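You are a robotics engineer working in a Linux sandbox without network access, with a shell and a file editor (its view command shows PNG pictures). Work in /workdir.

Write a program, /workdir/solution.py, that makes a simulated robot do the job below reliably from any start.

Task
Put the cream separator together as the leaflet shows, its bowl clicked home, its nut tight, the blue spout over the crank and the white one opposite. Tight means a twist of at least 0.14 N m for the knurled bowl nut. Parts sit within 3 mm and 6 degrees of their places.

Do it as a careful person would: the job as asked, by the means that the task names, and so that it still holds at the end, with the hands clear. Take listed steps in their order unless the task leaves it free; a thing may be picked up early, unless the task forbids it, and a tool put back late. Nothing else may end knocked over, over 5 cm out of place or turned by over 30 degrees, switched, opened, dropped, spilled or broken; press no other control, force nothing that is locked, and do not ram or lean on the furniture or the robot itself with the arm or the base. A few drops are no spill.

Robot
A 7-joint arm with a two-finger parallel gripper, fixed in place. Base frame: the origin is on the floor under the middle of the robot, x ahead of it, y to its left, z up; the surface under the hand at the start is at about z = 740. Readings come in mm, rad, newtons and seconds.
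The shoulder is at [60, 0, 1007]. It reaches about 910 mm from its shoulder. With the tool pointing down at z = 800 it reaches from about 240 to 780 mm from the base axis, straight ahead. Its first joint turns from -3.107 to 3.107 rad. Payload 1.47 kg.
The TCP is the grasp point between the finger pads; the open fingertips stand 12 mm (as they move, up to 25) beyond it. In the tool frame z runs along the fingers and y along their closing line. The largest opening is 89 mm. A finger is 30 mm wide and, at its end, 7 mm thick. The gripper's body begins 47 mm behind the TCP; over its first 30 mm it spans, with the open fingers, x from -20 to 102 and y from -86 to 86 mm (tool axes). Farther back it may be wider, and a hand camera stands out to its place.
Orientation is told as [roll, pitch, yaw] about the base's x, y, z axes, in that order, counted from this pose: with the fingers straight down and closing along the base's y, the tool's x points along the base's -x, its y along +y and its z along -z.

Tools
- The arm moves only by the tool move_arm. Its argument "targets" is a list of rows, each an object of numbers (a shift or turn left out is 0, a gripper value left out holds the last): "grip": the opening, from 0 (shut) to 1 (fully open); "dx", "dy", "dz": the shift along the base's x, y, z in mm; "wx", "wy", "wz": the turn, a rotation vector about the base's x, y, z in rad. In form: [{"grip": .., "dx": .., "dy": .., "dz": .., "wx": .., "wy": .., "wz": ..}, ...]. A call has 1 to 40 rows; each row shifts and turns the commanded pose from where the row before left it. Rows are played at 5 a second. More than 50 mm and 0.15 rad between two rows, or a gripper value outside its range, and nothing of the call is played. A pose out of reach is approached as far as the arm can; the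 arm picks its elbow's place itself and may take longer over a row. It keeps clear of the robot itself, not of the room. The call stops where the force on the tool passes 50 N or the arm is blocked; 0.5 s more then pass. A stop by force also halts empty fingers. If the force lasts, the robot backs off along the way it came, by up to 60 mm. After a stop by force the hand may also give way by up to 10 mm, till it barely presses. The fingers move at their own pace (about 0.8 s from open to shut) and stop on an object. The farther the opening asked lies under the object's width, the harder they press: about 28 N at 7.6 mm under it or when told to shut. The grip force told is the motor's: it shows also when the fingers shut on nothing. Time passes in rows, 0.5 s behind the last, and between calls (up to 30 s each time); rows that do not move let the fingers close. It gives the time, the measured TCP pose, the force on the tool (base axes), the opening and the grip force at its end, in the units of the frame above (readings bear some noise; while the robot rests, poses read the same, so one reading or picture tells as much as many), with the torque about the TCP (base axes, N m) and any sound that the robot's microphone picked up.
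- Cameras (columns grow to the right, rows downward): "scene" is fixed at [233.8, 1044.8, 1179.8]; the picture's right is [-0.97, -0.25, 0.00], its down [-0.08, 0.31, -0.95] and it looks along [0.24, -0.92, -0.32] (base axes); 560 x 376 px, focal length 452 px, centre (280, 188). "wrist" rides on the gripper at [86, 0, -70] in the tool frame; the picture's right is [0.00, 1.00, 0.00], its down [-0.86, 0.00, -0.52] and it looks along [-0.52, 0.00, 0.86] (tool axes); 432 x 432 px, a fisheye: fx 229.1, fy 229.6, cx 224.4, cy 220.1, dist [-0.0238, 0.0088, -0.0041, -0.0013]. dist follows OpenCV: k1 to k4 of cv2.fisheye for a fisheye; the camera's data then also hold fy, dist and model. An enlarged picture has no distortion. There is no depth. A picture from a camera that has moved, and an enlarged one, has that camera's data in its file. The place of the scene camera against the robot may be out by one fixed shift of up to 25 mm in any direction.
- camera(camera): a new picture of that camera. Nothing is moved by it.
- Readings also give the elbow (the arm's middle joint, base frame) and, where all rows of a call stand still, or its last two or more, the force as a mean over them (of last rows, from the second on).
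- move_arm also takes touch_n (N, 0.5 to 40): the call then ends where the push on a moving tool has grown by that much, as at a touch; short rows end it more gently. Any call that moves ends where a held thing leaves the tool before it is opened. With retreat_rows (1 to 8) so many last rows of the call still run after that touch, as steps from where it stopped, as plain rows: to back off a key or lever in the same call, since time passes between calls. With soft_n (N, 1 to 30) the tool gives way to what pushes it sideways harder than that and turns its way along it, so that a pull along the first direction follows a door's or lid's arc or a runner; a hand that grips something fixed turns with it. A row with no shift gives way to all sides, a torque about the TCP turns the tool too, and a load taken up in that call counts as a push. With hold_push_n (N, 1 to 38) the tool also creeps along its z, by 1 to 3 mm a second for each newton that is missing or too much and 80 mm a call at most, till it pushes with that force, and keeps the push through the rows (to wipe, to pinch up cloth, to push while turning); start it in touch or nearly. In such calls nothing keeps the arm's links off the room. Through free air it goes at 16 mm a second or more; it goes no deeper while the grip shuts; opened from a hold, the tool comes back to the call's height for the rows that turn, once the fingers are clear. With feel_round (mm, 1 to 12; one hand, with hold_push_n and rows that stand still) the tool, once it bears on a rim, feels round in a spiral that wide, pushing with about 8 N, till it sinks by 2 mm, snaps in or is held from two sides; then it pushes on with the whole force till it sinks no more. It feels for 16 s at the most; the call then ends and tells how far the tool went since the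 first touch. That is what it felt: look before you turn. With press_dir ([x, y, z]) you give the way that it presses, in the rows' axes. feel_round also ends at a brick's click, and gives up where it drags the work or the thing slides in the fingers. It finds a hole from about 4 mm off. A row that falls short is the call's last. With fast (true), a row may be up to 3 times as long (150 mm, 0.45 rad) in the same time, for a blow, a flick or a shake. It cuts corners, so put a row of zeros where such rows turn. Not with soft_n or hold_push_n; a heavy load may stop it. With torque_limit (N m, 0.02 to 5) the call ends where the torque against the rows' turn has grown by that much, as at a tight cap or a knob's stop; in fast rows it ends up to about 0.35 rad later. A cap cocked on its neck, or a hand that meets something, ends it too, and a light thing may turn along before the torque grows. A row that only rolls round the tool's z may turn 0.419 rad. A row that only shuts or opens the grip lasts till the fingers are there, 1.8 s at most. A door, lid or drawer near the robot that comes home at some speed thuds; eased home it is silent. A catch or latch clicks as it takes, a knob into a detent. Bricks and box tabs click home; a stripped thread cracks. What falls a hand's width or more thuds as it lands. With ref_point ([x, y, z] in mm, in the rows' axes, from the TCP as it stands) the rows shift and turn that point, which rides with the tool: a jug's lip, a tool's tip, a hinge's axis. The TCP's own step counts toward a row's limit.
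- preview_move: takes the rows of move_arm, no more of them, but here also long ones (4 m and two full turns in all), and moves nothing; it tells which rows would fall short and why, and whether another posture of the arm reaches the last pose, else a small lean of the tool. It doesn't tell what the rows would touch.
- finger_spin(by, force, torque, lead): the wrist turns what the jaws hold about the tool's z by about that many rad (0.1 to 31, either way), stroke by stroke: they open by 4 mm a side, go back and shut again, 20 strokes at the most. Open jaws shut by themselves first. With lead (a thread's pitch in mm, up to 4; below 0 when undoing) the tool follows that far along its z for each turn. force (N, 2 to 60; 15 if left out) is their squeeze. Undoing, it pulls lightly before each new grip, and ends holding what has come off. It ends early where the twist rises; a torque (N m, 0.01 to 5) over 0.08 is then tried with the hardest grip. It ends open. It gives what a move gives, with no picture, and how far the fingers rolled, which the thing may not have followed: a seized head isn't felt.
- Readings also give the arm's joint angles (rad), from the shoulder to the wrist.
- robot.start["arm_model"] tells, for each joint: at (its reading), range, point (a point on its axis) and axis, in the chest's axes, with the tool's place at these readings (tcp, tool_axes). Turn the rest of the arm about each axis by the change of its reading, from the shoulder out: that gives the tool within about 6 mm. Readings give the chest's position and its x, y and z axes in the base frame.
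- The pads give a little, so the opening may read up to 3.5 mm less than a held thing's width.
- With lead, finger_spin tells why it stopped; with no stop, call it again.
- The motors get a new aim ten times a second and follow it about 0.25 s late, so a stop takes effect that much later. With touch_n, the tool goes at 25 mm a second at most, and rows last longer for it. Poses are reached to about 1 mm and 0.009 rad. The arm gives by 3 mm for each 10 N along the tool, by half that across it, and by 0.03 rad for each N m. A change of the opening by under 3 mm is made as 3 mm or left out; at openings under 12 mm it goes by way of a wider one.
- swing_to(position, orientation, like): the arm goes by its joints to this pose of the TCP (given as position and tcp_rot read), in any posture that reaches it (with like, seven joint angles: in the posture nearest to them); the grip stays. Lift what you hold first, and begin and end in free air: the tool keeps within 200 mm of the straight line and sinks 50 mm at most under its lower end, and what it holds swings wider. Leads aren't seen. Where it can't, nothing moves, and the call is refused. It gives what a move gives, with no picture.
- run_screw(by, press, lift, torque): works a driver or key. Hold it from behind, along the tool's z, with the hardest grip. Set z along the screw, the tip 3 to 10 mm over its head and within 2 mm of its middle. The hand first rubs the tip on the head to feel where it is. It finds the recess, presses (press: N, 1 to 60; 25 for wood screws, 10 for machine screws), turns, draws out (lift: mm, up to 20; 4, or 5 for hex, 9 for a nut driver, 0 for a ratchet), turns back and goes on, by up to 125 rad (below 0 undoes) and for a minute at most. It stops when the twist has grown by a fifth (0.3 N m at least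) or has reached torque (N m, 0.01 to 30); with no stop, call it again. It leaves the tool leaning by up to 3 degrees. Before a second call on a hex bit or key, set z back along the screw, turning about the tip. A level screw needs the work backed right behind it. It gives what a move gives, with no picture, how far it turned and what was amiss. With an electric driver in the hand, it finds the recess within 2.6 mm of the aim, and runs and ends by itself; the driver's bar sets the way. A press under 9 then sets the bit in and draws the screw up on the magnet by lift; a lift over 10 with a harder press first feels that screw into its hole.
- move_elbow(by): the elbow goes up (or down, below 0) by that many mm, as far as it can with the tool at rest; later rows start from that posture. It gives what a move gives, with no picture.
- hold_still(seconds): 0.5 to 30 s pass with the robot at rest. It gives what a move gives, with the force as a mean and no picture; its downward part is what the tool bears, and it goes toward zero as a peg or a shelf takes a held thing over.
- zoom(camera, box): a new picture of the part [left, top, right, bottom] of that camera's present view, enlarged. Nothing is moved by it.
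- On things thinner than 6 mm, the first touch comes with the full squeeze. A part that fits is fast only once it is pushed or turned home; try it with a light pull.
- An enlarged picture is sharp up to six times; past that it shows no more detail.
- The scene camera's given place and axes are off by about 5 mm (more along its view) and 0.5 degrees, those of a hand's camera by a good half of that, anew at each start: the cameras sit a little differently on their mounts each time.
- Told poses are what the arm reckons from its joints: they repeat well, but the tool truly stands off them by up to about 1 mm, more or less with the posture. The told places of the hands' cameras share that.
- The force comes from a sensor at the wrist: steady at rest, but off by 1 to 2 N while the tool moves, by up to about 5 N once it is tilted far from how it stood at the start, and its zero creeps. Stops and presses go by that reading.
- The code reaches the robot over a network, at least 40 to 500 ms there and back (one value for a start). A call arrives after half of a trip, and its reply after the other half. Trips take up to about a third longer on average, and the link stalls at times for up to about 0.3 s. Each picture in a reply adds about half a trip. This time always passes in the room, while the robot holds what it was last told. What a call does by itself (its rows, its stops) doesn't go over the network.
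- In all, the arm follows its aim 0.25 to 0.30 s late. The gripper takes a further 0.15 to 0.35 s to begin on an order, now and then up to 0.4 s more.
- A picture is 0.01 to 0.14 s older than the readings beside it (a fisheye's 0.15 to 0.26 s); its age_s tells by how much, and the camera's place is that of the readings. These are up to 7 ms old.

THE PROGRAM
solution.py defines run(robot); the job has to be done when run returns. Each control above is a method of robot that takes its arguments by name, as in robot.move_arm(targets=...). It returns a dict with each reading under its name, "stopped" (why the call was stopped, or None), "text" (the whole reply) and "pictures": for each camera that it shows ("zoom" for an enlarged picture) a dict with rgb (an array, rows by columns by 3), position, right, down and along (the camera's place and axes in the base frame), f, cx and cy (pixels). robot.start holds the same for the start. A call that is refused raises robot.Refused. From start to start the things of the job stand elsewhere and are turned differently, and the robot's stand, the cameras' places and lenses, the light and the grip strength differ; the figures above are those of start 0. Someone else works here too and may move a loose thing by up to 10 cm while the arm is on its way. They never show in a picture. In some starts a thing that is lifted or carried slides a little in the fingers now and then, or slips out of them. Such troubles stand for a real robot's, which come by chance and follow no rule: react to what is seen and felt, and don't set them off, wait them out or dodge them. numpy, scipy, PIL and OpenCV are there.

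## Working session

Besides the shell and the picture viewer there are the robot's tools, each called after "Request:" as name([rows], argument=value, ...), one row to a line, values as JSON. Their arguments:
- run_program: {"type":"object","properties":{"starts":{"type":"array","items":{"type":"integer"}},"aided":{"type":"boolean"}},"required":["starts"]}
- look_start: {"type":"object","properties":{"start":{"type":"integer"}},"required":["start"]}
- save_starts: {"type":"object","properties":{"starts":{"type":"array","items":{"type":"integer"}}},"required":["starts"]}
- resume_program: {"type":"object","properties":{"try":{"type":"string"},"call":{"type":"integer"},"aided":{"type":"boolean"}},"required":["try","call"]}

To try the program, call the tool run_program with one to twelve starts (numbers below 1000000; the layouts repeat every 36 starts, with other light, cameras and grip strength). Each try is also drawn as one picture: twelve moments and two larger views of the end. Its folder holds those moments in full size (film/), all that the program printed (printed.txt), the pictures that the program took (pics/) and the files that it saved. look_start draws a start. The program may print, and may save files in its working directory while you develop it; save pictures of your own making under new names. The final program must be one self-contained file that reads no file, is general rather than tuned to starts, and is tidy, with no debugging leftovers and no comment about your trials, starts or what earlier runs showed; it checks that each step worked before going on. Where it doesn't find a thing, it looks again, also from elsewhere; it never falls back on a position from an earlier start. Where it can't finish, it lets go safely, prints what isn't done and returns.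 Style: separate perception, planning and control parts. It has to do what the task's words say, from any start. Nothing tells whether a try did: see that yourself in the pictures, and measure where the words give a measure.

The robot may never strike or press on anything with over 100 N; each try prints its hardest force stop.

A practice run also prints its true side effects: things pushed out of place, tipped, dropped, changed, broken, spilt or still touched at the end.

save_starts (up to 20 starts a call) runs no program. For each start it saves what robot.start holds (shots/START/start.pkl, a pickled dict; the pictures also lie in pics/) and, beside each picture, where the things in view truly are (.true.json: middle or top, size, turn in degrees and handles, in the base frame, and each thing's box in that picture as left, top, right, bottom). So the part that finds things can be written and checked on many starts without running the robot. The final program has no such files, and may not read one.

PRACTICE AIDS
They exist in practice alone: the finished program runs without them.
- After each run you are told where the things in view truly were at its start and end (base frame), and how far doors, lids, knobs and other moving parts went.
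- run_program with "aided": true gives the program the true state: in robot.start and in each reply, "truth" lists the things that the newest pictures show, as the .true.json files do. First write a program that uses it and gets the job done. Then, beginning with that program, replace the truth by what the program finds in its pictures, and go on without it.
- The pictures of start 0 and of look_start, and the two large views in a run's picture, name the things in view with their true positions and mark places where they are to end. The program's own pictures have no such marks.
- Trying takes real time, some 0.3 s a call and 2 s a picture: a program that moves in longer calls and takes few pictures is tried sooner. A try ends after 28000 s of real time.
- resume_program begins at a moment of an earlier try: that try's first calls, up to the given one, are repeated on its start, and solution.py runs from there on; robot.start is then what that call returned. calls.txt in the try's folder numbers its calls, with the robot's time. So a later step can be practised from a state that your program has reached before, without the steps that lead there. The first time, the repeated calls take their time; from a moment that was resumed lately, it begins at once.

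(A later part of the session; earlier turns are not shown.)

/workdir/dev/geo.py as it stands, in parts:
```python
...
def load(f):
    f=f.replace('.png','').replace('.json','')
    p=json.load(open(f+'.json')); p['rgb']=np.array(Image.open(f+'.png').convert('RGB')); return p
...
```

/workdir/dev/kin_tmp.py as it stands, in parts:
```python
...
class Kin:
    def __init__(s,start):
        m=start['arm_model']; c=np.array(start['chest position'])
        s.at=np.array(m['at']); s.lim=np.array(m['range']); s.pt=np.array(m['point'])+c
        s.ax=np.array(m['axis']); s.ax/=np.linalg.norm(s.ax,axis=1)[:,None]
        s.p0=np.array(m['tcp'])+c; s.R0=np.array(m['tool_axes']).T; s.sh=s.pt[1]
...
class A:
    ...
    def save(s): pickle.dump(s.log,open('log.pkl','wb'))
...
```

```bash
cd /workdir; cat > dev/src/10_geometry.py <<'E'
import math

import cv2
import numpy as np
from scipy.spatial.transform import Rotation

# ======================================================================== geometry
# Lengths are in mm, angles in rad, forces in N; places are in the robot's base frame.

UP = np.array([0.0, 0.0, 1.0])
TOOL_DOWN = np.diag([-1.0, 1.0, -1.0])


def turn(vector):
    return Rotation.from_rotvec(vector).as_matrix()


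def turn_vector(matrix):
    return Rotation.from_matrix(matrix).as_rotvec()


def unit(v):
    return v / np.maximum(np.linalg.norm(v, axis=-1, keepdims=True), 1e-9)


def level(angle):
    """The horizontal unit vector of this bearing."""
    return np.array([math.cos(angle), math.sin(angle), 0.0])


def bearing(v):
    return math.atan2(v[1], v[0])


def wrap(angle):
    return (angle + math.pi) % (2 * math.pi) - math.pi


def apart(a, b):
    """The horizontal distance between two places."""
    return math.hypot(a[0] - b[0], a[1] - b[1])


def turn_onto(a, b):
    """The least rotation that brings the unit vector a onto b."""
    axis = np.cross(a, b)
    if np.linalg.norm(axis) < 1e-9 and a @ b < 0:
        axis = np.cross(a, [0.6, 0.8, 0.0])
    return turn(unit(axis) * math.atan2(np.linalg.norm(np.cross(a, b)), a @ b))


class Pose:
    """A rigid placement: the origin p and the axes R (as columns)."""

    def __init__(self, p, R=None):
        self.p = np.array(p, float)
        self.R = np.eye(3) if R is None else np.array(R, float)

    def __matmul__(self, other):
        return Pose(self.p + self.R @ other.p, self.R @ other.R)

    def inverse(self):
        return Pose(-self.R.T @ self.p, self.R.T)

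    def apply(self, points):
        return np.asarray(points, float) @ self.R.T + self.p

    def shifted(self, by):
        return Pose(self.p + by, self.R)

    @property
    def axis(self):
        return self.R[:, 2]

    @property
    def tilt(self):
        return math.acos(np.clip(self.R[2, 2], -1, 1))


def tool_axes(heading):
    """The tool pointing down, with its x (the camera's side) along this bearing."""
    return turn(UP * (heading + math.pi)) @ TOOL_DOWN


def lean(toward, angle):
    """The rotation that swings downward fingers toward this bearing."""
    return turn(-angle * level(toward + math.pi / 2))

E
cat > dev/vis_tmp.py <<'E'
class Picture:
    """An undistorted picture with the pose of its camera (x right, y down, z along)."""
    def __init__(self, data, camera):
        self.rgb = data['rgb']; self.camera = camera
        self.f, self.centre = data['f'], np.array([data['cx'], data['cy']])
        self.tone = cv2.GaussianBlur(np.sqrt(self.rgb.astype(np.float32) + 8), (0, 0), 0.8)
    def project(self, points):
        c = (points - self.camera.p) @ self.camera.R
        return self.centre - 0.5 + self.f * c[..., :2] / np.maximum(c[..., 2:], 1e-3)
def sample(image, uv):
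    uv = uv.astype(np.float32)
    return cv2.remap(image, uv[..., 0], uv[..., 1], cv2.INTER_LINEAR, borderMode=cv2.BORDER_REPLICATE)
def hidden(profile, points, eye):
    a, b = profile[:-1], profile[1:]
    along = b - a; length = np.linalg.norm(along, axis=1); along = along / length[:, None]
    nr, nz = along[:, 1] + 1e-4, -along[:, 0]; c = nr * a[:, 0] + nz * a[:, 1]
    d = unit(eye - points)[:, None, :]; p = points[:, None, :]
    h = c - nz * p[..., 2]
    A = nr**2 * (d[..., 0]**2 + d[..., 1]**2) - (nz * d[..., 2])**2
    B = nr**2 * (p[..., 0] * d[..., 0] + p[..., 1] * d[..., 1]) + h * nz * d[..., 2]
    C = nr**2 * (p[..., 0]**2 + p[..., 1]**2) - h**2
    root = np.sqrt(np.maximum(B * B - A * C, 0)); out = np.zeros(len(points), bool)
    for t in ((-B + root) / A, (-B - root) / A):
        q = p + t[..., None] * d
        r, z = np.hypot(q[..., 0], q[..., 1]) - a[:, 0], q[..., 2] - a[:, 1]
        s = r * along[:, 0] + z * along[:, 1]
        out |= ((t > 0.8) & (s >= 0) & (s <= length) & (np.abs(r * nr + z * nz) < 0.02)).any(1)
    return out
def outline(profile, marked, eye, step=2.0):
    """returns (i, j, s, phi): point between vertices i, j at fraction s and angle phi"""
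    rows = []
    for i in marked:
        n = int(np.clip(2 * math.pi * profile[i, 0] / step, 24, 90))
        rows += [(i, i, 0, a) for a in np.arange(n) * 2 * math.pi / n]
    rho, phi = math.hypot(eye[0], eye[1]), bearing(eye)
    for i in range(len(profile) - 1):
        (r0, z0), (r1, z1) = profile[i], profile[i + 1]
        if abs(z1 - z0) < 5 or z1 < z0: continue
        cos = (r0 + (eye[2] - z0) * (r1 - r0) / (z1 - z0)) / max(rho, 1e-6)
        if abs(cos) < 0.95:
            n = int(min((z1 - z0) / step, 20))
            rows += [(i, i + 1, (k + .5) / n, phi + sg * math.acos(cos)) for sg in (-1, 1) for k in range(n)]
    rows = np.array(rows)
    P, T = points_of(profile, rows)
    return rows[~hidden(profile, P, eye)]
def points_of(profile, rows):
    i, j, s, a = rows[:, 0].astype(int), rows[:, 1].astype(int), rows[:, 2:3], rows[:, 3]
    rz = profile[i] * (1 - s) + profile[j] * s; d = profile[j] - profile[i]
    P = np.c_[rz[:, 0] * np.cos(a), rz[:, 0] * np.sin(a), rz[:, 1]]
    T = np.where((i == j)[:, None], np.c_[-np.sin(a), np.cos(a), 0 * a], unit(np.c_[d[:, 0] * np.cos(a), d[:, 0] * np.sin(a), d[:, 1]]))
    return P, T
def edges_near(pic, P, T, sigma):
    uv = pic.project(P); t = unit(pic.project(P + 0.1 * T) - uv); n = np.c_[-t[:, 1], t[:, 0]]
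    L = int(2.5 * sigma + 3); s = np.arange(-L, L + 1)
    line = uv[:, None] + s[:, None] * n[:, None]
    prof = sum(sample(pic.tone, line + k * t[:, None]) for k in (-2, 0, 2)) / 3
    g = np.linalg.norm(prof[:, 2:] - prof[:, :-2], axis=2) / 2
    m = g[:, 1:-1]; peak = (m >= g[:, :-2]) & (m > g[:, 2:])
    worth = peak * m / (m + 0.15) * np.exp(-0.5 * (s[2:-2] / sigma) ** 2)
    k = worth.argmax(1); r = np.arange(len(k)); a, b, c = g[r, k], g[r, k + 1], g[r, k + 2]
    off = s[k + 2] + np.clip(0.5 * (a - c) / np.minimum(a - 2 * b + c, -1e-6), -0.5, 0.5)
    inside = ((uv > 4) & (uv < np.array(pic.rgb.shape[1::-1]) - 5)).all(1)
    w = inside * (worth.max(1) > 0) * b**2 / (b**2 + 0.12**2)
    return uv + off[:, None] * n, n, w
E
cat > dev/measure.py <<'E'
import sys,pickle,json
exec(open('/workdir/dev/src/10_geometry.py').read()); exec(open('/workdir/dev/vis_tmp.py').read())
from scipy.optimize import least_squares
from PIL import Image
def campose(d): return Pose(d['position'],Rotation.from_matrix(np.array([d['right'],d['down'],d['along']]).T).as_matrix())
def corr(x): return Pose(x[:3],turn(x[3:6]))
def overlay(pics,profile,marked,pose,out,cols=4,sc=1):
    ims=[]
    for p in pics:
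        eye=pose.inverse().apply(p.camera.p); rows=outline(profile,marked,eye); P,T=points_of(profile,rows)
        im=cv2.resize(p.rgb,None,fx=sc,fy=sc,interpolation=cv2.INTER_CUBIC).copy()
        for (u,v),r in zip((p.project(pose.apply(P))+.5)*sc-.5,rows): cv2.circle(im,(int(u*16),int(v*16)),14,[(0,255,0),(255,0,255),(0,255,255)][int(r[0])%3],-1,cv2.LINE_AA,4)
        ims.append(im)
    if out is None: return ims
    tile(ims,out,cols)
def tile(ims,out,cols=4):
    H=max(i.shape[0] for i in ims);W=max(i.shape[1] for i in ims)
    M=np.zeros((H*((len(ims)+cols-1)//cols),W*cols,3),np.uint8)
    for k,i in enumerate(ims): M[k//cols*H:k//cols*H+i.shape[0],k%cols*W:k%cols*W+i.shape[1]]=i
    Image.fromarray(M).save(out)
def refine(pics,profile,marked,pose,sigmas,free=True,cam=None,perpic=0.0,zsig=1.0,psig=1.0):
    profile=np.array(profile,float); prof0=profile.copy(); base=[p.camera for p in pics]; n=len(profile)
    x=np.r_[pose.p,np.zeros(6) if cam is None else cam,profile.ravel(),np.zeros(3*len(pics))]; x0=x.copy()
    sig=np.r_[100,100,zsig,([1e-6]*6 if cam is None else [3,3,3,.005,.005,.005]),np.where(np.repeat(profile[:,0]>0,2),psig if free else 1e-6,1e-6),np.full(3*len(pics),perpic+1e-6)]
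    def unpack(x):
        for k,(p,b) in enumerate(zip(pics,base)): p.camera=(b@corr(x[3:9])).shifted(x[9+2*n+3*k:][:3])
        return Pose(x[:3]),x[9:9+2*n].reshape(-1,2)
    for sg in sigmas:
        po,pr=unpack(x); obs=[]
        for p in pics:
            rows=outline(pr,marked,po.inverse().apply(p.camera.p),1.0); P,T=points_of(pr,rows)
            obs.append((rows,)+edges_near(p,po.apply(P),T,sg))
        def res(x):
            po,pr=unpack(x)
            return np.concatenate([((p.project(po.apply(points_of(pr,o[0])[0]))-o[1])*o[2]).sum(1) for p,o in zip(pics,obs)])
        w0=np.concatenate([o[3] for o in obs]); act=np.where(sig>1e-5)[0]
        r=res(x); J=np.array([(res(x+np.eye(len(x))[k]*sig[k]*1e-3)-r)/1e-3 for k in act]).T; d=np.zeros(len(act))
        for _ in range(5):
            w=w0/(1+((r+J@d)/(0.5*sg))**2)/4
            d=-np.linalg.solve(J.T@(J*w[:,None])+np.eye(len(act)),J.T@(w*r)+((x-x0)/sig)[act])
        x[act]+=d*sig[act]
    r=res(x); rows=np.concatenate([o[0] for o in obs]); po,pr=unpack(x)
    q={i:round(float((w0*(np.abs(r)<1.2))[(rows[:,0]==i)&(rows[:,1]==i)].mean()),2) for i in marked if ((rows[:,0]==i)&(rows[:,1]==i)).any()}
    return po,pr,x[3:9],q,x[9+2*n:].reshape(-1,3)
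LOG=pickle.load(open('/workdir/runs/007_start0/log.pkl','rb'))
def get(tag,cam=np.zeros(6),log=None): return [Picture(l['pic'],campose(l['pic'])@corr(cam)) for l in (log or LOG) if l['tag']==tag]
E
python3 - <<'E'
exec(open('dev/measure.py').read())
for l in LOG[10:20:2]:
    c=Pose(l['p'],l['R']).inverse()@campose(l['pic']); print(c.p.round(2),c.R.T.round(4).tolist())
pics=get('body')
prof=np.array([(56,112),(56,140),(53.5,140),(52,138),(52,120),(11,120),(11,129),(5,129),(5,145),(3,147),(0,147)],float)
overlay(pics[:4]+pics[4:5]+pics[-3:],prof,[0,1,2,6,8,9],Pose([522,-9,740]),'/tmp/m.png')
E
```

```text
[ 85.94   1.38 -70.23] [[-0.0028, 1.0, 0.0048], [-0.8543, 0.0, -0.5197], [-0.5197, -0.0055, 0.8543]]
[ 84.16  -0.3  -70.2 ] [[-0.0013, 1.0, 0.0002], [-0.8566, -0.001, -0.5159], [-0.5159, -0.0008, 0.8566]]
[ 85.92  -2.17 -70.09] [[-0.0026, 1.0, -0.0006], [-0.8563, -0.0025, -0.5164], [-0.5164, -0.0008, 0.8563]]
[ 87.91   1.21 -70.03] [[-0.0015, 1.0, -0.0011], [-0.8552, -0.0019, -0.5182], [-0.5182, 0.0001, 0.8552]]
[ 87.95  -1.46 -70.02] [[-0.0005, 1.0, -0.0022], [-0.8555, -0.0016, -0.5177], [-0.5177, 0.0016, 0.8555]]
```

View /tmp/m.png

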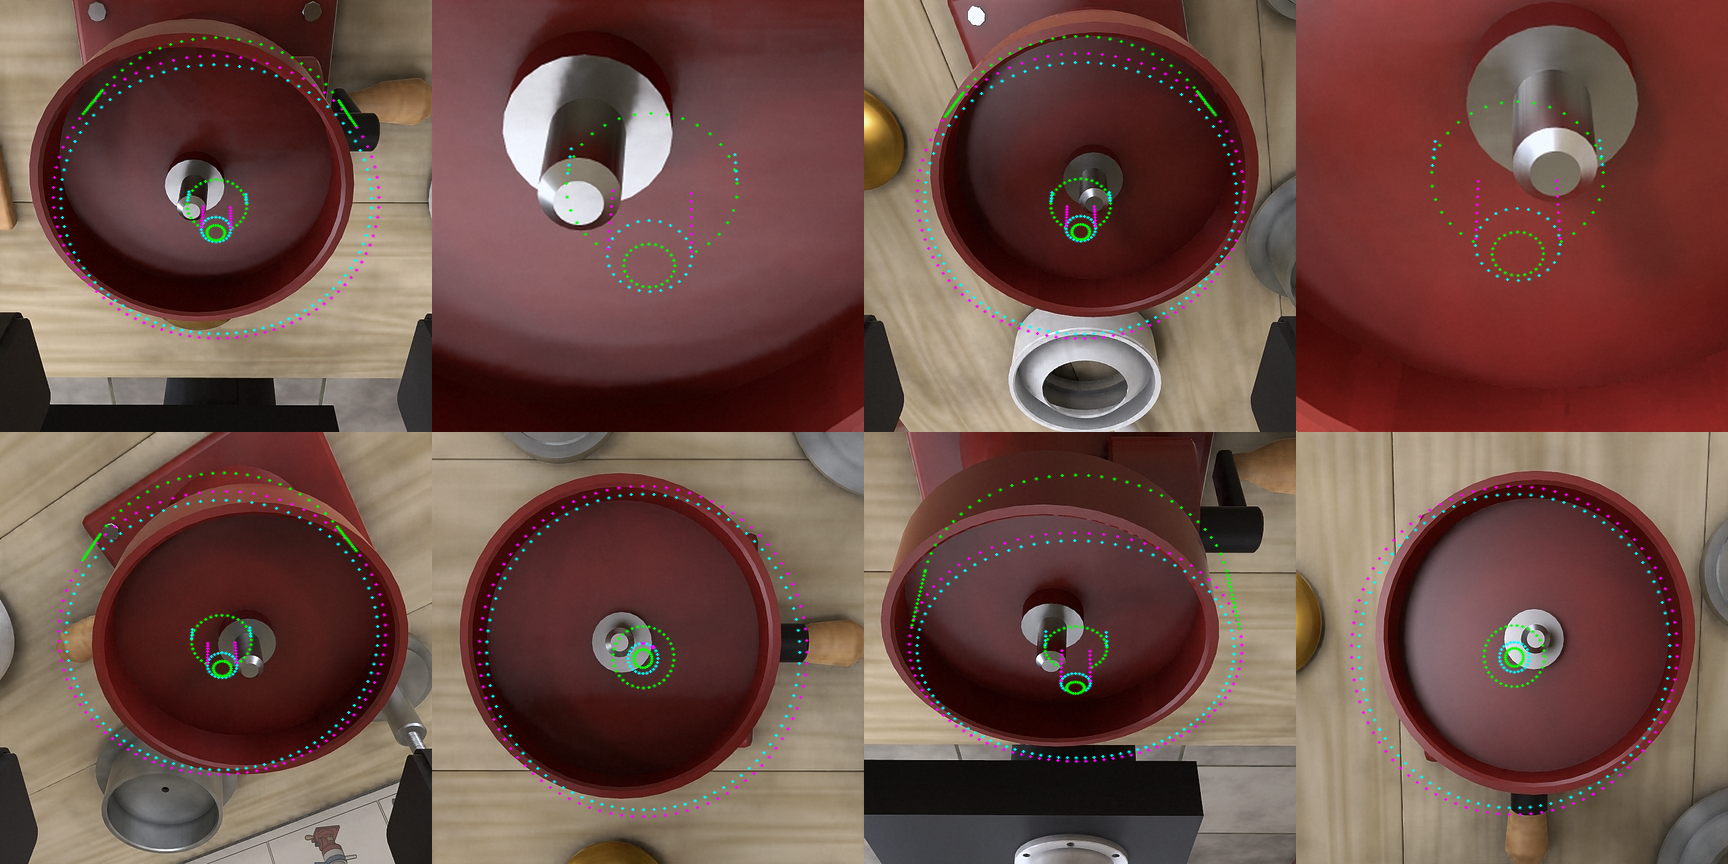

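```bash
cd /workdir; python3 - <<'E'
exec(open('dev/measure.py').read())
CAX=Rotation.from_matrix(np.array([[0,1,0],[-0.8555,0,-0.5178],[-0.5178,0,0.8555]]).T).as_matrix()
MOUNT=Pose([86,0,-70],CAX)
def res(x):
    out=[]
    for l in LOG:
        c=Pose(l['p'],l['R'])@MOUNT@corr(x[:6]); t=campose(l['pic'])
        out.append(np.r_[t.p-c.p-x[6:9],100*turn_vector(t.R@(turn(x[9:12])@c.R).T)])
    return np.array(out)
s=least_squares(lambda x:res(x).ravel(),np.zeros(12)); print(s.x.round(4)); print(res(s.x).std(0))
prof=np.array([(56,112),(56,140),(53.5,140),(52,138),(52,120),(11,120),(11,129),(5,129),(5,145),(3,147),(0,147)],float)
mk=[0,1,2,6,8,9]
for mode in ('told','tcp'):
    pics=[Picture(l['pic'],campose(l['pic']) if mode=='told' else Pose(l['p'],l['R'])@MOUNT) for l in LOG if l['tag']=='body']
    po,pr,cam,q,pp=refine(pics,prof,mk,Pose([522,-1,740]),[16,12,8,6,4,3,2,2,1.5,1.5],cam=np.zeros(6),perpic=0.3,zsig=0.01,psig=2)
    print(mode,po.p.round(2),pr.round(2).tolist(),cam.round(4),q,pp.std(0)); print(pp.round(2).tolist())
overlay(pics[:4]+pics[4:5]+pics[-3:],pr,mk,po,'/tmp/m.png')
E
```

```text
[ 7.3400e-02 -1.2610e-01 -2.9660e-01  3.0000e-04  1.0000e-04 -4.0000e-04
 -7.6930e-01 -2.0423e+00 -2.8810e-01  2.1000e-03  4.0000e-04 -1.9000e-03]
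[0.27085435 0.40599948 0.32319613 0.14786621 0.09752844 0.08693598]
told [525.09  -0.95 740.  ] [[54.39, 104.7], [53.9, 134.77], [53.9, 134.77], [52.0, 138.0], [52.0, 120.0], [11.12, 120.05], [8.8, 125.44], [4.91, 128.99], [3.19, 145.92], [1.69, 145.36], [0.0, 147.0]] [ 0.7821  1.0642  0.5509  0.0047 -0.005  -0.0011] {0: 0.13, 1: 0.32, 2: 0.32, 6: 0.27, 8: 0.23, 9: 0.36} [0.58268817 0.39552805 0.14674813]
[[0.12, -0.43, 0.02], [0.4, -0.11, -0.22], [-1.05, 0.89, -0.1], [0.58, 0.09, -0.12], [0.46, -0.34, 0.17], [0.53, 0.11, 0.21], [-0.82, -0.34, 0.06], [0.38, -0.15, -0.14], [0.23, 0.32, 0.04], [0.51, -0.11, 0.24], [0.14, 0.18, 0.09], [-0.57, -0.61, 0.24], [-0.91, 0.51, -0.0]]
tcp [ 5.2499e+02 -5.4000e-01  7.4000e+02] [[52.97, 109.01], [53.37, 136.56], [53.4, 136.53], [52.0, 138.0], [52.0, 120.0], [10.31, 119.78], [8.05, 126.23], [3.98, 128.97], [3.43, 144.18], [2.44, 145.88], [0.0, 147.0]] [-9.4800e-02  1.2721e+00  2.6029e+00  5.4000e-03  0.0000e+00 -1.1000e-03] {0: 0.13, 1: 0.23, 2: 0.23, 6: 0.27, 8: 0.2, 9: 0.3} [0.44047113 0.25552199 0.12999789]
[[-0.26, -0.24, -0.07], [0.21, 0.08, -0.13], [-0.79, 0.1, 0.03], [0.48, 0.07, -0.08], [-0.09, 0.19, 0.04], [0.38, 0.45, 0.1], [-0.49, -0.3, -0.13], [0.63, 0.02, -0.07], [-0.11, -0.02, -0.03], [0.71, -0.38, 0.22], [-0.06, 0.06, 0.26], [-0.49, -0.38, 0.21], [-0.12, 0.38, -0.01]]
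```

View /tmp/m.png

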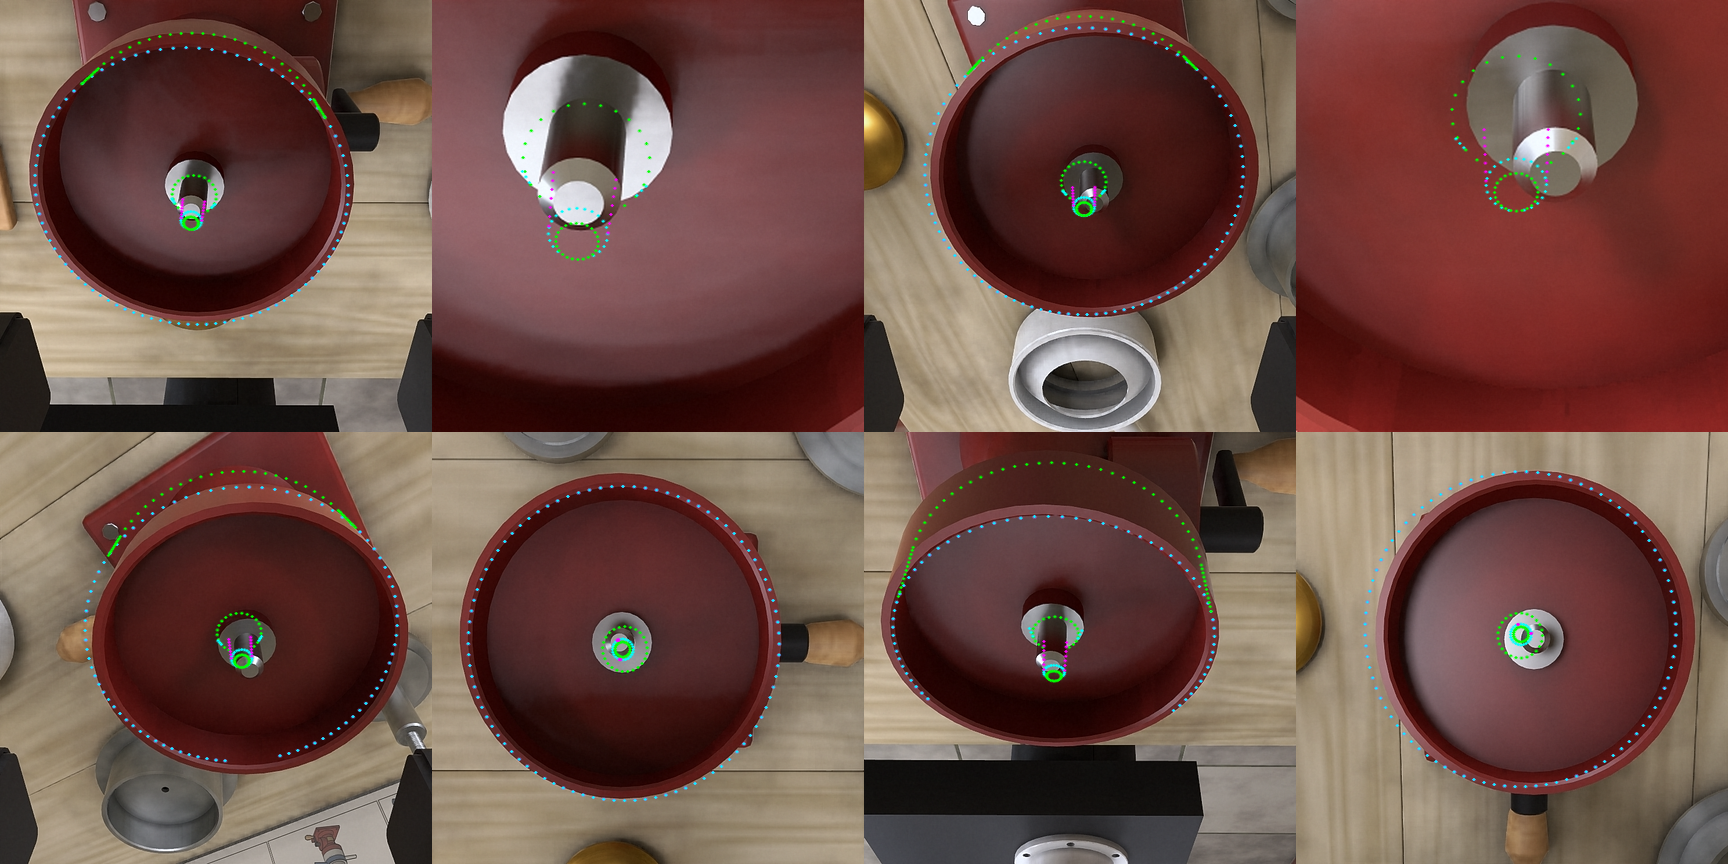

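```bash
cd /workdir; cat >> dev/measure.py <<'E'
CAX=Rotation.from_matrix(np.array([[0,1,0],[-0.8555,0,-0.5178],[-0.5178,0,0.8555]]).T).as_matrix()
MOUNT=Pose([86,0,-70],CAX)
def tri(obs):
    A=np.zeros((3,3));b=np.zeros(3)
    for p,uv in obs:
        d=unit(p.camera.R@np.r_[(np.array(uv)-p.centre+.5)/p.f,1]); M=np.eye(3)-np.outer(d,d); A+=M; b+=M@p.camera.p
    return np.linalg.solve(A,b)
def feat(p,blur):
    gx=cv2.Sobel(p.tone,-1,1,0)/8; gy=cv2.Sobel(p.tone,-1,0,1)/8
    c=(gx*gx-gy*gy).sum(2); s=(2*gx*gy).sum(2); m=np.hypot(c,s)+1e-9; w=m/(m+0.15**2)
    g=np.sqrt(m); w=w*np.clip(g/(cv2.dilate(g,np.ones((3,3)))+1e-6),0,1)**4
    return cv2.GaussianBlur(np.dstack([c/m*w,s/m*w]).astype(np.float32),(0,0),blur)*(2.5*blur)
def hough(pics,pose,rmax,zmax,zmin=-2,st=0.25,top=16):
    rs=np.arange(2,rmax,st); zs=np.arange(zmin,zmax,st); a=np.arange(48)*2*np.pi/48; H=np.zeros((len(zs),len(rs)))
    for p in pics:
        F=feat(p,1.0)
        for k,z in enumerate(zs):
            P=pose.apply(np.stack([rs[:,None]*np.cos(a),rs[:,None]*np.sin(a),np.full((len(rs),48),z)],-1)); uv=p.project(P)
            t=unit(p.project(P+0.1*np.c_[-np.sin(a),np.cos(a),0*a])-uv); f=sample(F,uv)
            H[k]+=(f[...,0]*(t[...,1]**2-t[...,0]**2)-f[...,1]*2*t[...,0]*t[...,1]).mean(1)/len(pics)
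    pk=np.argwhere(H>=cv2.dilate(H,np.ones((7,7)))); pk=sorted(pk,key=lambda q:-H[q[0],q[1]])[:top]
    return [(float(rs[j]),float(zs[i]),round(float(H[i,j]),2)) for i,j in pk]
E
python3 - <<'E'
exec(open('dev/measure.py').read())
pics=get('body')
print(tri([(pics[1],(578-432,202)),(pics[3],(1549-1296,173))]),tri([(pics[1],(588-432,129)),(pics[3],(1552-1296,103))]))
print(hough(pics,Pose([528,-1,740]),60,150,100,.5))
E
```

```text
[528.31486266  -0.99107715 883.84720672] [528.98676099  -1.05485686 866.01838855]
[(51.5, 138.5, 0.37), (11.0, 124.5, 0.3), (53.0, 109.5, 0.29), (56.0, 136.5, 0.29), (46.0, 119.0, 0.26), (56.5, 132.0, 0.26), (51.5, 117.0, 0.24), (11.5, 118.5, 0.24), (50.5, 119.0, 0.24), (50.0, 121.5, 0.24), (54.5, 101.0, 0.23), (51.5, 100.5, 0.22), (59.0, 101.5, 0.21), (43.5, 146.5, 0.21), (47.5, 106.5, 0.2), (3.5, 142.5, 0.2)]
```

```bash
cd /workdir; python3 - <<'E'
exec(open('dev/measure.py').read())
prof=np.array([(56,108),(56,137),(53.5,137),(52,135),(52,118),(11,118),(11,126),(5,126),(5,142),(3,144),(0,144)],float)
mk=[0,1,2,6,8,9]
for mode in ('told','tcp'):
    pics=[Picture(l['pic'],campose(l['pic']) if mode=='told' else Pose(l['p'],l['R'])@MOUNT) for l in LOG if l['tag']=='body']
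    base=[p.camera for p in pics]
    po,pr,cam,q,pp=refine(pics,prof,[6,9],Pose([528.6,-1 if mode=='told' else 0.5,740]),[16,12,8,6,4,3,2],cam=np.zeros(6),perpic=0.3,zsig=0.01,psig=.3)
    for p,b in zip(pics,base): p.camera=b
    po,pr,cam,q,pp=refine(pics,pr,mk,po,[4,3,2,2,1.5,1.5],cam=cam,perpic=0.3,zsig=0.01,psig=2)
    print(mode,po.p.round(2),pr.round(2).tolist(),cam.round(4),q,pp.std(0)); print(pp.round(2).tolist())
print(hough(pics,po,60,150,100,.25))
overlay(pics[:4]+pics[4:5]+pics[-3:],pr,mk,po,'/tmp/m.png')
E
```

```text
told [529.41  -1.16 740.  ] [[56.1, 108.53], [56.08, 135.76], [53.26, 135.76], [52.0, 135.0], [52.0, 118.0], [8.99, 118.63], [11.01, 123.53], [4.98, 126.0], [5.0, 139.76], [2.99, 141.85], [0.0, 144.0]] [ 1.1956e+00 -1.3553e+00 -1.0312e+00  1.5000e-03 -3.9000e-03 -8.0000e-04] {0: 0.52, 1: 0.61, 2: 0.57, 6: 1.0, 8: 0.86, 9: 0.96} [0.14127071 0.10162813 0.0747284 ]
[[0.12, -0.02, -0.07], [0.04, -0.04, -0.04], [-0.09, -0.05, 0.07], [0.0, -0.13, 0.06], [0.07, 0.12, 0.07], [0.1, 0.2, 0.03], [0.07, 0.0, -0.1], [0.03, -0.05, -0.09], [-0.04, -0.04, -0.03], [-0.03, 0.03, -0.02], [0.26, 0.18, 0.04], [-0.28, -0.1, 0.16], [-0.26, -0.1, 0.08]]
tcp [5.3026e+02 4.5000e-01 7.4000e+02] [[56.38, 108.95], [56.33, 136.24], [53.51, 136.23], [52.0, 135.0], [52.0, 118.0], [8.72, 118.72], [11.06, 123.94], [5.01, 126.0], [5.02, 140.28], [3.0, 142.38], [0.0, 144.0]] [ 7.4640e-01 -1.1658e+00 -2.5772e+00  2.7000e-03 -3.3000e-03 -1.4000e-03] {0: 0.52, 1: 0.61, 2: 0.57, 6: 1.0, 8: 0.87, 9: 0.96} [0.17459915 0.43234081 0.1282849 ]
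[[0.15, 0.72, 0.23], [0.12, 1.12, 0.11], [0.12, -0.32, -0.05], [0.23, -0.41, 0.11], [0.11, -0.12, -0.09], [0.13, -0.05, 0.03], [-0.24, -0.24, -0.16], [-0.29, -0.21, -0.15], [-0.14, 0.01, -0.11], [-0.15, 0.09, -0.07], [0.19, -0.2, -0.06], [-0.03, -0.46, 0.18], [-0.2, 0.05, 0.13]]
[(11.0, 124.0, 0.87), (3.0, 142.5, 0.74), (5.0, 140.25, 0.74), (52.25, 135.0, 0.63), (56.5, 136.0, 0.6), (53.5, 136.25, 0.56), (11.25, 116.5, 0.5), (52.5, 115.5, 0.41), (51.5, 138.5, 0.4), (52.75, 139.75, 0.38), (5.0, 124.0, 0.38), (54.25, 133.0, 0.37), (54.25, 107.75, 0.35), (53.25, 112.0, 0.34), (53.5, 110.75, 0.34), (12.75, 120.25, 0.34)]
```

View /tmp/m.png

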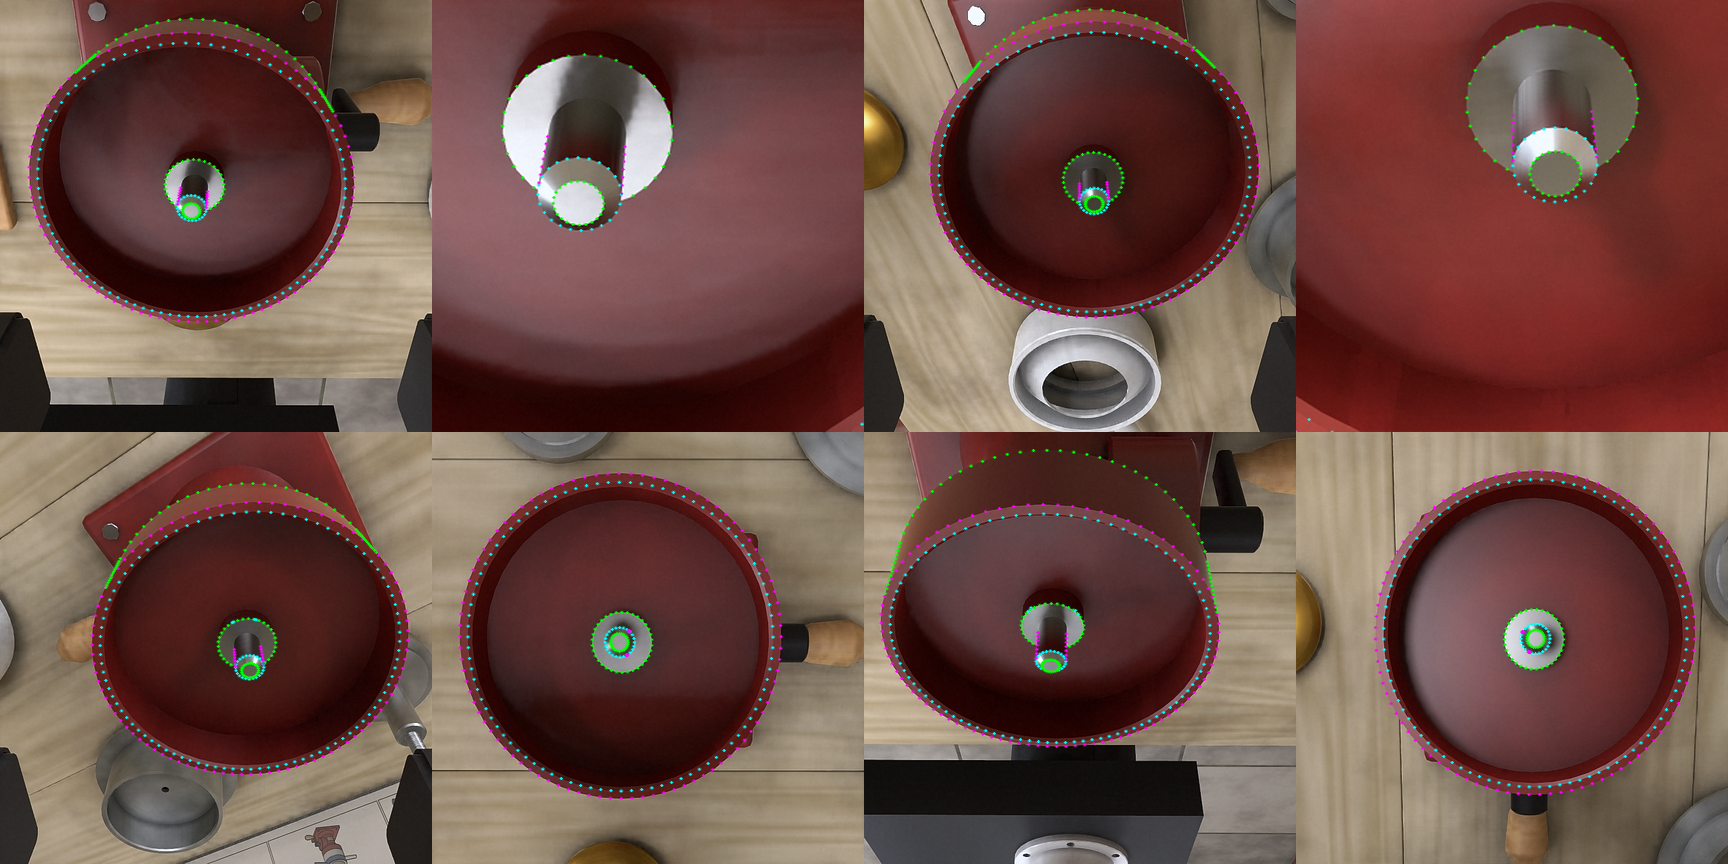

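```bash
cd /workdir
cat >> dev/measure.py <<'E'
def frame(log):
    d=np.array([campose(l['pic']).p-(Pose(l['p'],l['R'])@MOUNT).p for l in log]).mean(0)
    w=np.array([turn_vector(campose(l['pic']).R@(l['R']@MOUNT.R).T) for l in log]).mean(0)
    return d,turn(-w)
def get(tag,cam=np.zeros(6),log=None):
    log=log or LOG; d,W=frame(log)
    return [Picture(l['pic'],Pose(campose(l['pic']).p-d,W@campose(l['pic']).R)@corr(cam)) for l in log if l['tag']==tag]
def search(pics,circles,P0,rad=12,st=0.5):
    g=np.arange(-rad,rad+.01,st); G=np.stack(np.meshgrid(g,g),-1).reshape(-1,2); S=np.zeros(len(G)); a=np.arange(48)*2*np.pi/48
    for p in pics:
        F=feat(p,2.5)
        for r,z in circles:
            P=np.array(P0)+np.c_[r*np.cos(a),r*np.sin(a),np.full(48,z)]; t=unit(p.project(P+0.1*np.c_[-np.sin(a),np.cos(a),0*a])-p.project(P))
            f=sample(F,p.project(P[None]+np.c_[G,0*G[:,0]][:,None]))
            S+=(f[...,0]*(t[...,1]**2-t[...,0]**2)-f[...,1]*2*t[...,0]*t[...,1]).mean(1)
    return Pose(np.array(P0)+np.r_[G[S.argmax()],0]),S.max()/len(pics)/len(circles)
E
cat > /tmp/t.py <<'E'
exec(open('dev/measure.py').read())
prof=np.array([(56,108.5),(56,136),(53.3,136),(52,135),(52,116),(11,116),(11,124),(5,124),(5,140),(3,142),(0,142)],float)
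po,pr,cam,q,pp=refine(get('body'),prof,[1,2,6,8,9],Pose([530.2,0.7,740]),[12,8,6,4,3,2,1.5],free=False,cam=np.zeros(6),perpic=0.15,zsig=3)
print(po.p,cam,q,pp.std(0)); np.save('dev/cam0.npy',cam)
L=dict(base=((657,42,740),[(36,8),(29,13),(9,70)],40,95),plug=((560,165,740),[(11,105),(11,115),(11,32)],14,125),top=((565,236,740),[(27.5,26),(16,50)],30,55),disc=((484,309,740),[(27.5,26),(17,37)],30,45),
 ring=((382,241,740),[(35,15),(30,15)],38,18),hood=((363,513,740),[(19.5,57),(9.5,57),(34.5,30)],38,60),carrier=((695,445,740),[(10,44),(26,1)],28,48),nut=((792,300,740),[(4,12),(15,12)],18,16),
 float=((378,12,740),[(35,4),(6,21)],38,24),white=((473,-199,740),[(56,48),(53,48)],60,52),blue=((459,-472,740),[(56,33),(53,33)],60,36),chamber=((663,-139,740),[(44,47),(41,47),(56,8)],60,50),tank=((714,-445,740),[(79,88),(76,88)],82,92))
for n,(P,c,rm,zm) in L.items():
    pics=get(n,cam); po,s=search(pics,c,P); print(n,po.p,round(s,2),hough(pics,po,rm,zm,top=14))
E
python3 /tmp/t.py
```

```text
[5.30193566e+02 5.46915173e-01 7.39078302e+02] [ 1.15386274e+00 -2.21185514e+00 -2.28029882e-01 -1.30909120e-03
 -4.36564310e-03 -1.41608791e-03] {1: 0.61, 2: 0.57, 6: 1.0, 8: 0.87, 9: 0.96} [0.06742146 0.0823158  0.03094412]
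base [664.   40.5 740. ] 0.61 [(36.0, 9.75, 0.68), (9.0, 65.5, 0.5), (8.25, 67.25, 0.48), (3.0, 82.75, 0.47), (38.25, 5.0, 0.46), (37.25, 2.25, 0.4), (29.5, 13.5, 0.39), (37.5, 0.5, 0.39), (37.25, 15.75, 0.38), (38.5, 9.5, 0.34), (39.0, 12.0, 0.33), (30.0, 11.25, 0.33), (38.75, 15.5, 0.31), (39.75, 8.0, 0.31)]
plug [562. 167. 740.] 0.67 [(10.75, 113.0, 0.78), (11.0, 100.5, 0.53), (7.5, 34.5, 0.52), (8.25, 117.0, 0.48), (11.0, 34.5, 0.35), (8.0, 114.0, 0.35), (11.0, 104.25, 0.34), (7.5, 110.25, 0.25), (11.0, 12.25, 0.24), (5.75, 62.0, 0.2), (4.5, 66.0, 0.19), (11.75, 120.5, 0.19), (6.0, 67.0, 0.19), (3.75, 85.75, 0.18)]
top [565. 237. 740.] 0.93 [(27.0, 26.25, 0.76), (8.5, 41.0, 0.72), (13.0, 50.0, 0.7), (15.5, 50.0, 0.67), (10.25, 41.0, 0.56), (13.25, 34.25, 0.53), (13.5, 31.5, 0.47), (16.5, 37.0, 0.45), (10.75, 36.0, 0.42), (27.75, 20.0, 0.41), (9.75, 44.5, 0.4), (16.5, 39.0, 0.4), (16.0, 43.75, 0.38), (12.75, 53.25, 0.38)]
disc [484. 310. 740.] 0.86 [(13.0, 35.75, 0.71), (27.25, 26.5, 0.62), (10.75, 39.0, 0.59), (10.75, 36.25, 0.51), (16.5, 36.75, 0.51), (12.25, 40.5, 0.49), (14.25, 32.75, 0.49), (8.5, 41.5, 0.45), (11.25, 30.75, 0.34), (27.75, 21.25, 0.3), (28.0, 20.25, 0.3), (16.75, 34.25, 0.29), (16.75, 33.25, 0.29), (8.5, 30.75, 0.29)]
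ring [382. 241. 740.] 1.45 [(35.0, 15.25, 0.91), (30.0, 15.25, 0.88), (27.0, 14.25, 0.7), (26.0, 15.5, 0.66), (26.5, 17.25, 0.6), (31.5, 7.25, 0.37), (32.0, 5.75, 0.36), (36.0, 5.5, 0.35), (27.75, 7.75, 0.34), (34.25, 8.75, 0.32), (36.5, 10.0, 0.31), (33.75, 6.75, 0.29), (36.5, -0.25, 0.29), (37.0, 8.25, 0.29)]
hood [362.  513.5 740. ] 0.94 [(9.5, 57.5, 0.84), (19.5, 57.25, 0.72), (34.0, 32.0, 0.58), (19.75, 47.0, 0.33), (19.75, 54.0, 0.31), (37.75, 16.0, 0.24), (3.5, 46.0, 0.22), (36.0, 18.5, 0.21), (34.0, 0.5, 0.21), (36.25, 22.25, 0.2), (36.75, 20.25, 0.2), (37.25, 12.5, 0.19), (18.5, 44.0, 0.19), (36.5, 10.0, 0.18)]
carrier [694.5 445.  740. ] 0.94 [(26.75, 3.0, 0.64), (10.25, 44.25, 0.55), (9.5, 45.75, 0.44), (12.0, 44.25, 0.43), (8.75, 44.25, 0.43), (11.0, 45.75, 0.43), (12.0, 41.75, 0.4), (8.75, 41.0, 0.39), (11.75, 12.5, 0.26), (10.0, 8.25, 0.25), (12.25, 19.5, 0.25), (7.25, 38.5, 0.24), (9.75, 13.25, 0.24), (10.75, 37.5, 0.23)]
nut [792.5 299.  740. ] 0.56 [(4.25, 13.25, 0.49), (16.5, 3.0, 0.39), (15.75, 13.25, 0.34), (17.75, 9.0, 0.23), (4.25, -1.25, 0.2), (2.0, 3.0, 0.11), (10.5, 3.5, 0.06), (12.0, 5.25, 0.05), (13.5, 8.0, 0.05), (12.25, 0.75, 0.04), (12.5, 13.25, 0.04), (9.5, 10.0, 0.01), (10.5, 8.25, 0.01), (9.75, 12.25, 0.01)]
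float [378.  12. 740.] 1.29 [(35.0, 6.25, 1.04), (5.5, 21.5, 0.76), (6.5, 20.25, 0.69), (33.75, 15.0, 0.49), (34.0, 13.0, 0.49), (32.25, 8.75, 0.48), (33.0, 11.0, 0.46), (6.25, 8.75, 0.44), (36.5, 7.0, 0.44), (31.75, 13.25, 0.41), (34.25, -1.0, 0.39), (35.0, 20.75, 0.29), (31.0, 19.0, 0.29), (30.75, 23.0, 0.28)]
white [ 473.  -198.5  740. ] 0.95 [(44.25, 35.75, 1.05), (51.75, 44.75, 0.87), (31.0, 48.0, 0.84), (56.0, 45.75, 0.8), (52.5, 46.5, 0.69), (50.75, 48.5, 0.64), (51.25, 29.5, 0.61), (49.5, 51.0, 0.6), (39.5, 47.25, 0.6), (46.75, 51.75, 0.6), (55.75, 7.75, 0.59), (40.75, 50.0, 0.57), (49.5, 31.75, 0.56), (45.5, 3.25, 0.55)]
blue [ 460.  -471.5  740. ] 1.39 [(23.25, 29.5, 0.97), (52.0, 32.0, 0.92), (56.25, 33.0, 0.92), (53.0, 33.75, 0.78), (42.25, 18.75, 0.6), (52.0, 12.0, 0.59), (43.75, 16.5, 0.59), (51.0, 25.75, 0.52), (56.0, 7.5, 0.52), (51.0, 28.5, 0.51), (54.75, 19.5, 0.48), (54.25, 25.25, 0.47), (56.25, 26.0, 0.47), (54.0, 26.75, 0.47)]
chamber [ 664. -138.  740.] 1.04 [(41.0, 47.5, 0.82), (2.75, 23.25, 0.81), (40.0, 46.5, 0.78), (44.0, 47.25, 0.68), (56.0, 10.5, 0.57), (39.75, 24.0, 0.39), (41.75, 39.0, 0.37), (58.75, 19.25, 0.31), (58.75, 18.25, 0.31), (43.25, 8.5, 0.31), (58.0, 13.0, 0.31), (44.5, 40.25, 0.3), (58.0, 15.25, 0.3), (57.5, 21.25, 0.3)]
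tank [ 715.5 -444.5  740. ] 1.47 [(11.0, 31.5, 1.07), (75.25, 88.0, 0.86), (79.5, 86.5, 0.82), (44.0, 11.75, 0.76), (7.75, 31.5, 0.74), (77.5, 86.0, 0.69), (7.0, 29.5, 0.67), (8.25, 27.25, 0.53), (16.25, 23.0, 0.41), (10.75, 10.75, 0.4), (10.5, 5.5, 0.39), (14.25, 18.0, 0.38), (15.25, 15.75, 0.37), (73.5, 40.0, 0.34)]
```

```bash
cd /workdir; cat > /tmp/t.py <<'E'
exec(open('dev/measure.py').read())
cam=np.load('dev/cam0.npy')
L=dict(base=((664,40.5),[(36,0),(36,9.7),(29.5,9.7),(29.5,13.5),(9,13.5),(9,65.5),(8,67),(4,67),(4,82),(3,83),(0,83)],[0,1,3,5,6,9]),
plug=((562,167),[(6,34),(6,100.5),(11,100.5),(11,113),(8,117),(0,117)],[2,3]),
top=((565,237),[(27.3,25),(27.3,26.3),(16.5,37),(15.5,37),(15.5,50),(13,50),(13,34)],[1,2,4,5]),
disc=((484,310),[(27.3,25),(27.3,26.3),(16.5,37),(14,37),(13,36),(13,34)],[1,2,3,4]),
ring=((382,241),[(35,12),(35,15),(30,15),(30,12)],[0,1,2]),
hood=((362,513.5),[(34.3,0),(34.3,32),(19.5,47),(19.5,57),(9.5,57),(9.5,52)],[0,1,2,3,4]),
carrier=((694.5,445),[(26,0),(26,2),(16.5,12),(12,12),(12,42),(11,44),(10,44),(10,14)],[1,2,5,6]),
nut=((792.5,299),[(15.7,1),(15.7,13),(4.2,13),(4.2,0)],[0,1,2]),
float=((378,12),[(35,2),(35,6),(6.5,9),(6.5,20),(5.5,21.3),(0,21.3)],[1,3,4]),
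white=((473,-198.5),[(56,7.5),(56,46),(53,47),(52,45),(52,29),(44,35),(31,48),(31,47)],[0,1,3,6]),
blue=((460,-471.5),[(56,7.5),(56,33),(53,33),(52,32),(52,12),(42,18),(23.2,29.5),(23.2,28)],[0,1,2,3,6]),
chamber=((664,-138),[(56,7),(56,10.5),(44,10.5),(44,47),(41,47),(40,46),(40,23.2),(2.75,23.2),(2.75,20)],[1,3,4,5,7]),
tank=((715.5,-444.5),[(73.5,40),(79,86.5),(77.5,88),(75.2,88),(70,42),(44,12),(11,12),(11,31.5),(7.75,31.5),(7,29.5),(7,12)],[0,1,3,5,7,8]))
ims=[]
for n,(P,pr,mk) in L.items():
    pics=get(n,cam); po,pr,_,q,pp=refine(pics,pr,mk,Pose([*P,740]),[4,3,2,1.5,1.5],perpic=0.1,zsig=0.01,psig=0.7)
    print(n,po.p.round(1),pr.round(1).tolist(),q); ims+=overlay([pics[1],pics[-1]],pr,mk,po,None)
tile(ims[:12],'/tmp/m.png'); tile(ims[12:],'/tmp/m2.png')
E
python3 /tmp/t.py
```

```text
base [663.7  40.6 740. ] [[35.9, -0.2], [36.0, 10.1], [29.5, 9.7], [29.5, 14.1], [9.0, 13.5], [9.0, 66.0], [8.0, 67.1], [4.1, 67.0], [4.0, 82.0], [3.0, 83.1], [0.0, 83.0]] {0: 0.64, 1: 0.87, 3: 0.66, 5: 0.88, 6: 0.87, 9: 0.83}
plug [562.1 167.  740. ] [[5.9, 34.0], [5.8, 100.5], [10.8, 100.0], [10.8, 112.7], [8.0, 117.0], [0.0, 117.0]] {2: 0.91, 3: 0.84}
top [564.8 236.9 740. ] [[27.3, 25.0], [27.0, 26.6], [16.5, 37.2], [15.5, 37.0], [15.5, 50.1], [13.1, 50.2], [13.0, 34.0]] {1: 0.93, 2: 0.91, 4: 0.88, 5: 0.92}
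disc [483.6 310.1 740. ] [[27.3, 25.0], [27.0, 26.6], [16.5, 37.1], [13.9, 37.2], [13.2, 36.3], [13.0, 34.0]] {1: 0.97, 2: 0.94, 3: 0.93, 4: 0.78}
ring [382.1 241.3 740. ] [[35.0, 12.0], [35.0, 15.0], [30.2, 15.0], [30.0, 12.0]] {0: 0.95, 1: 0.92, 2: 0.99}
hood [362.1 513.4 740. ] [[34.0, 0.4], [34.0, 31.9], [19.4, 46.4], [19.4, 57.4], [9.6, 57.4], [9.5, 52.0]] {0: 0.57, 1: 0.91, 2: 0.9, 3: 0.93, 4: 1.0}
carrier [694.3 445.4 740. ] [[26.0, 0.0], [26.5, 2.7], [16.2, 12.7], [11.9, 12.0], [12.2, 42.0], [10.4, 43.6], [10.4, 43.6], [10.0, 14.0]] {1: 0.52, 2: 0.45, 5: 0.49, 6: 0.5}
nut [791.6 299.3 740. ] [[15.8, 2.9], [15.7, 14.7], [4.3, 14.9], [4.2, 0.0]] {0: 0.64, 1: 0.57, 2: 0.97}
float [378.  12. 740.] [[35.0, 2.0], [35.0, 6.3], [6.4, 9.0], [6.5, 20.3], [5.5, 21.4], [0.0, 21.3]] {1: 0.97, 3: 0.89, 4: 0.92}
white [ 473.3 -198.7  740. ] [[55.9, 7.7], [56.0, 45.6], [53.0, 47.0], [51.8, 44.5], [52.0, 29.0], [43.1, 34.2], [31.1, 47.3], [31.0, 47.0]] {0: 0.86, 1: 0.91, 3: 0.96, 6: 0.88}
blue [ 460.1 -471.5  740. ] [[56.1, 7.4], [56.2, 33.3], [53.2, 33.6], [52.0, 32.2], [52.0, 12.0], [42.0, 18.0], [23.4, 29.6], [23.2, 28.0]] {0: 0.89, 1: 0.93, 2: 0.86, 3: 0.93, 6: 0.9}
chamber [ 663.9 -138.2  740. ] [[56.0, 7.0], [56.0, 10.4], [43.7, 10.5], [43.8, 47.5], [41.0, 47.4], [39.9, 46.5], [40.0, 23.2], [2.7, 23.4], [2.8, 20.0]] {1: 0.87, 3: 0.82, 4: 0.91, 5: 0.87, 7: 0.85}
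tank [ 715.2 -444.2  740. ] [[72.6, 39.3], [79.3, 87.2], [77.5, 88.0], [75.0, 88.4], [70.0, 42.0], [44.0, 12.3], [10.4, 12.0], [10.9, 32.1], [7.9, 32.1], [7.0, 29.5], [7.0, 12.0]] {0: 0.83, 1: 0.86, 3: 0.98, 5: 0.93, 7: 0.97, 8: 0.95}
```

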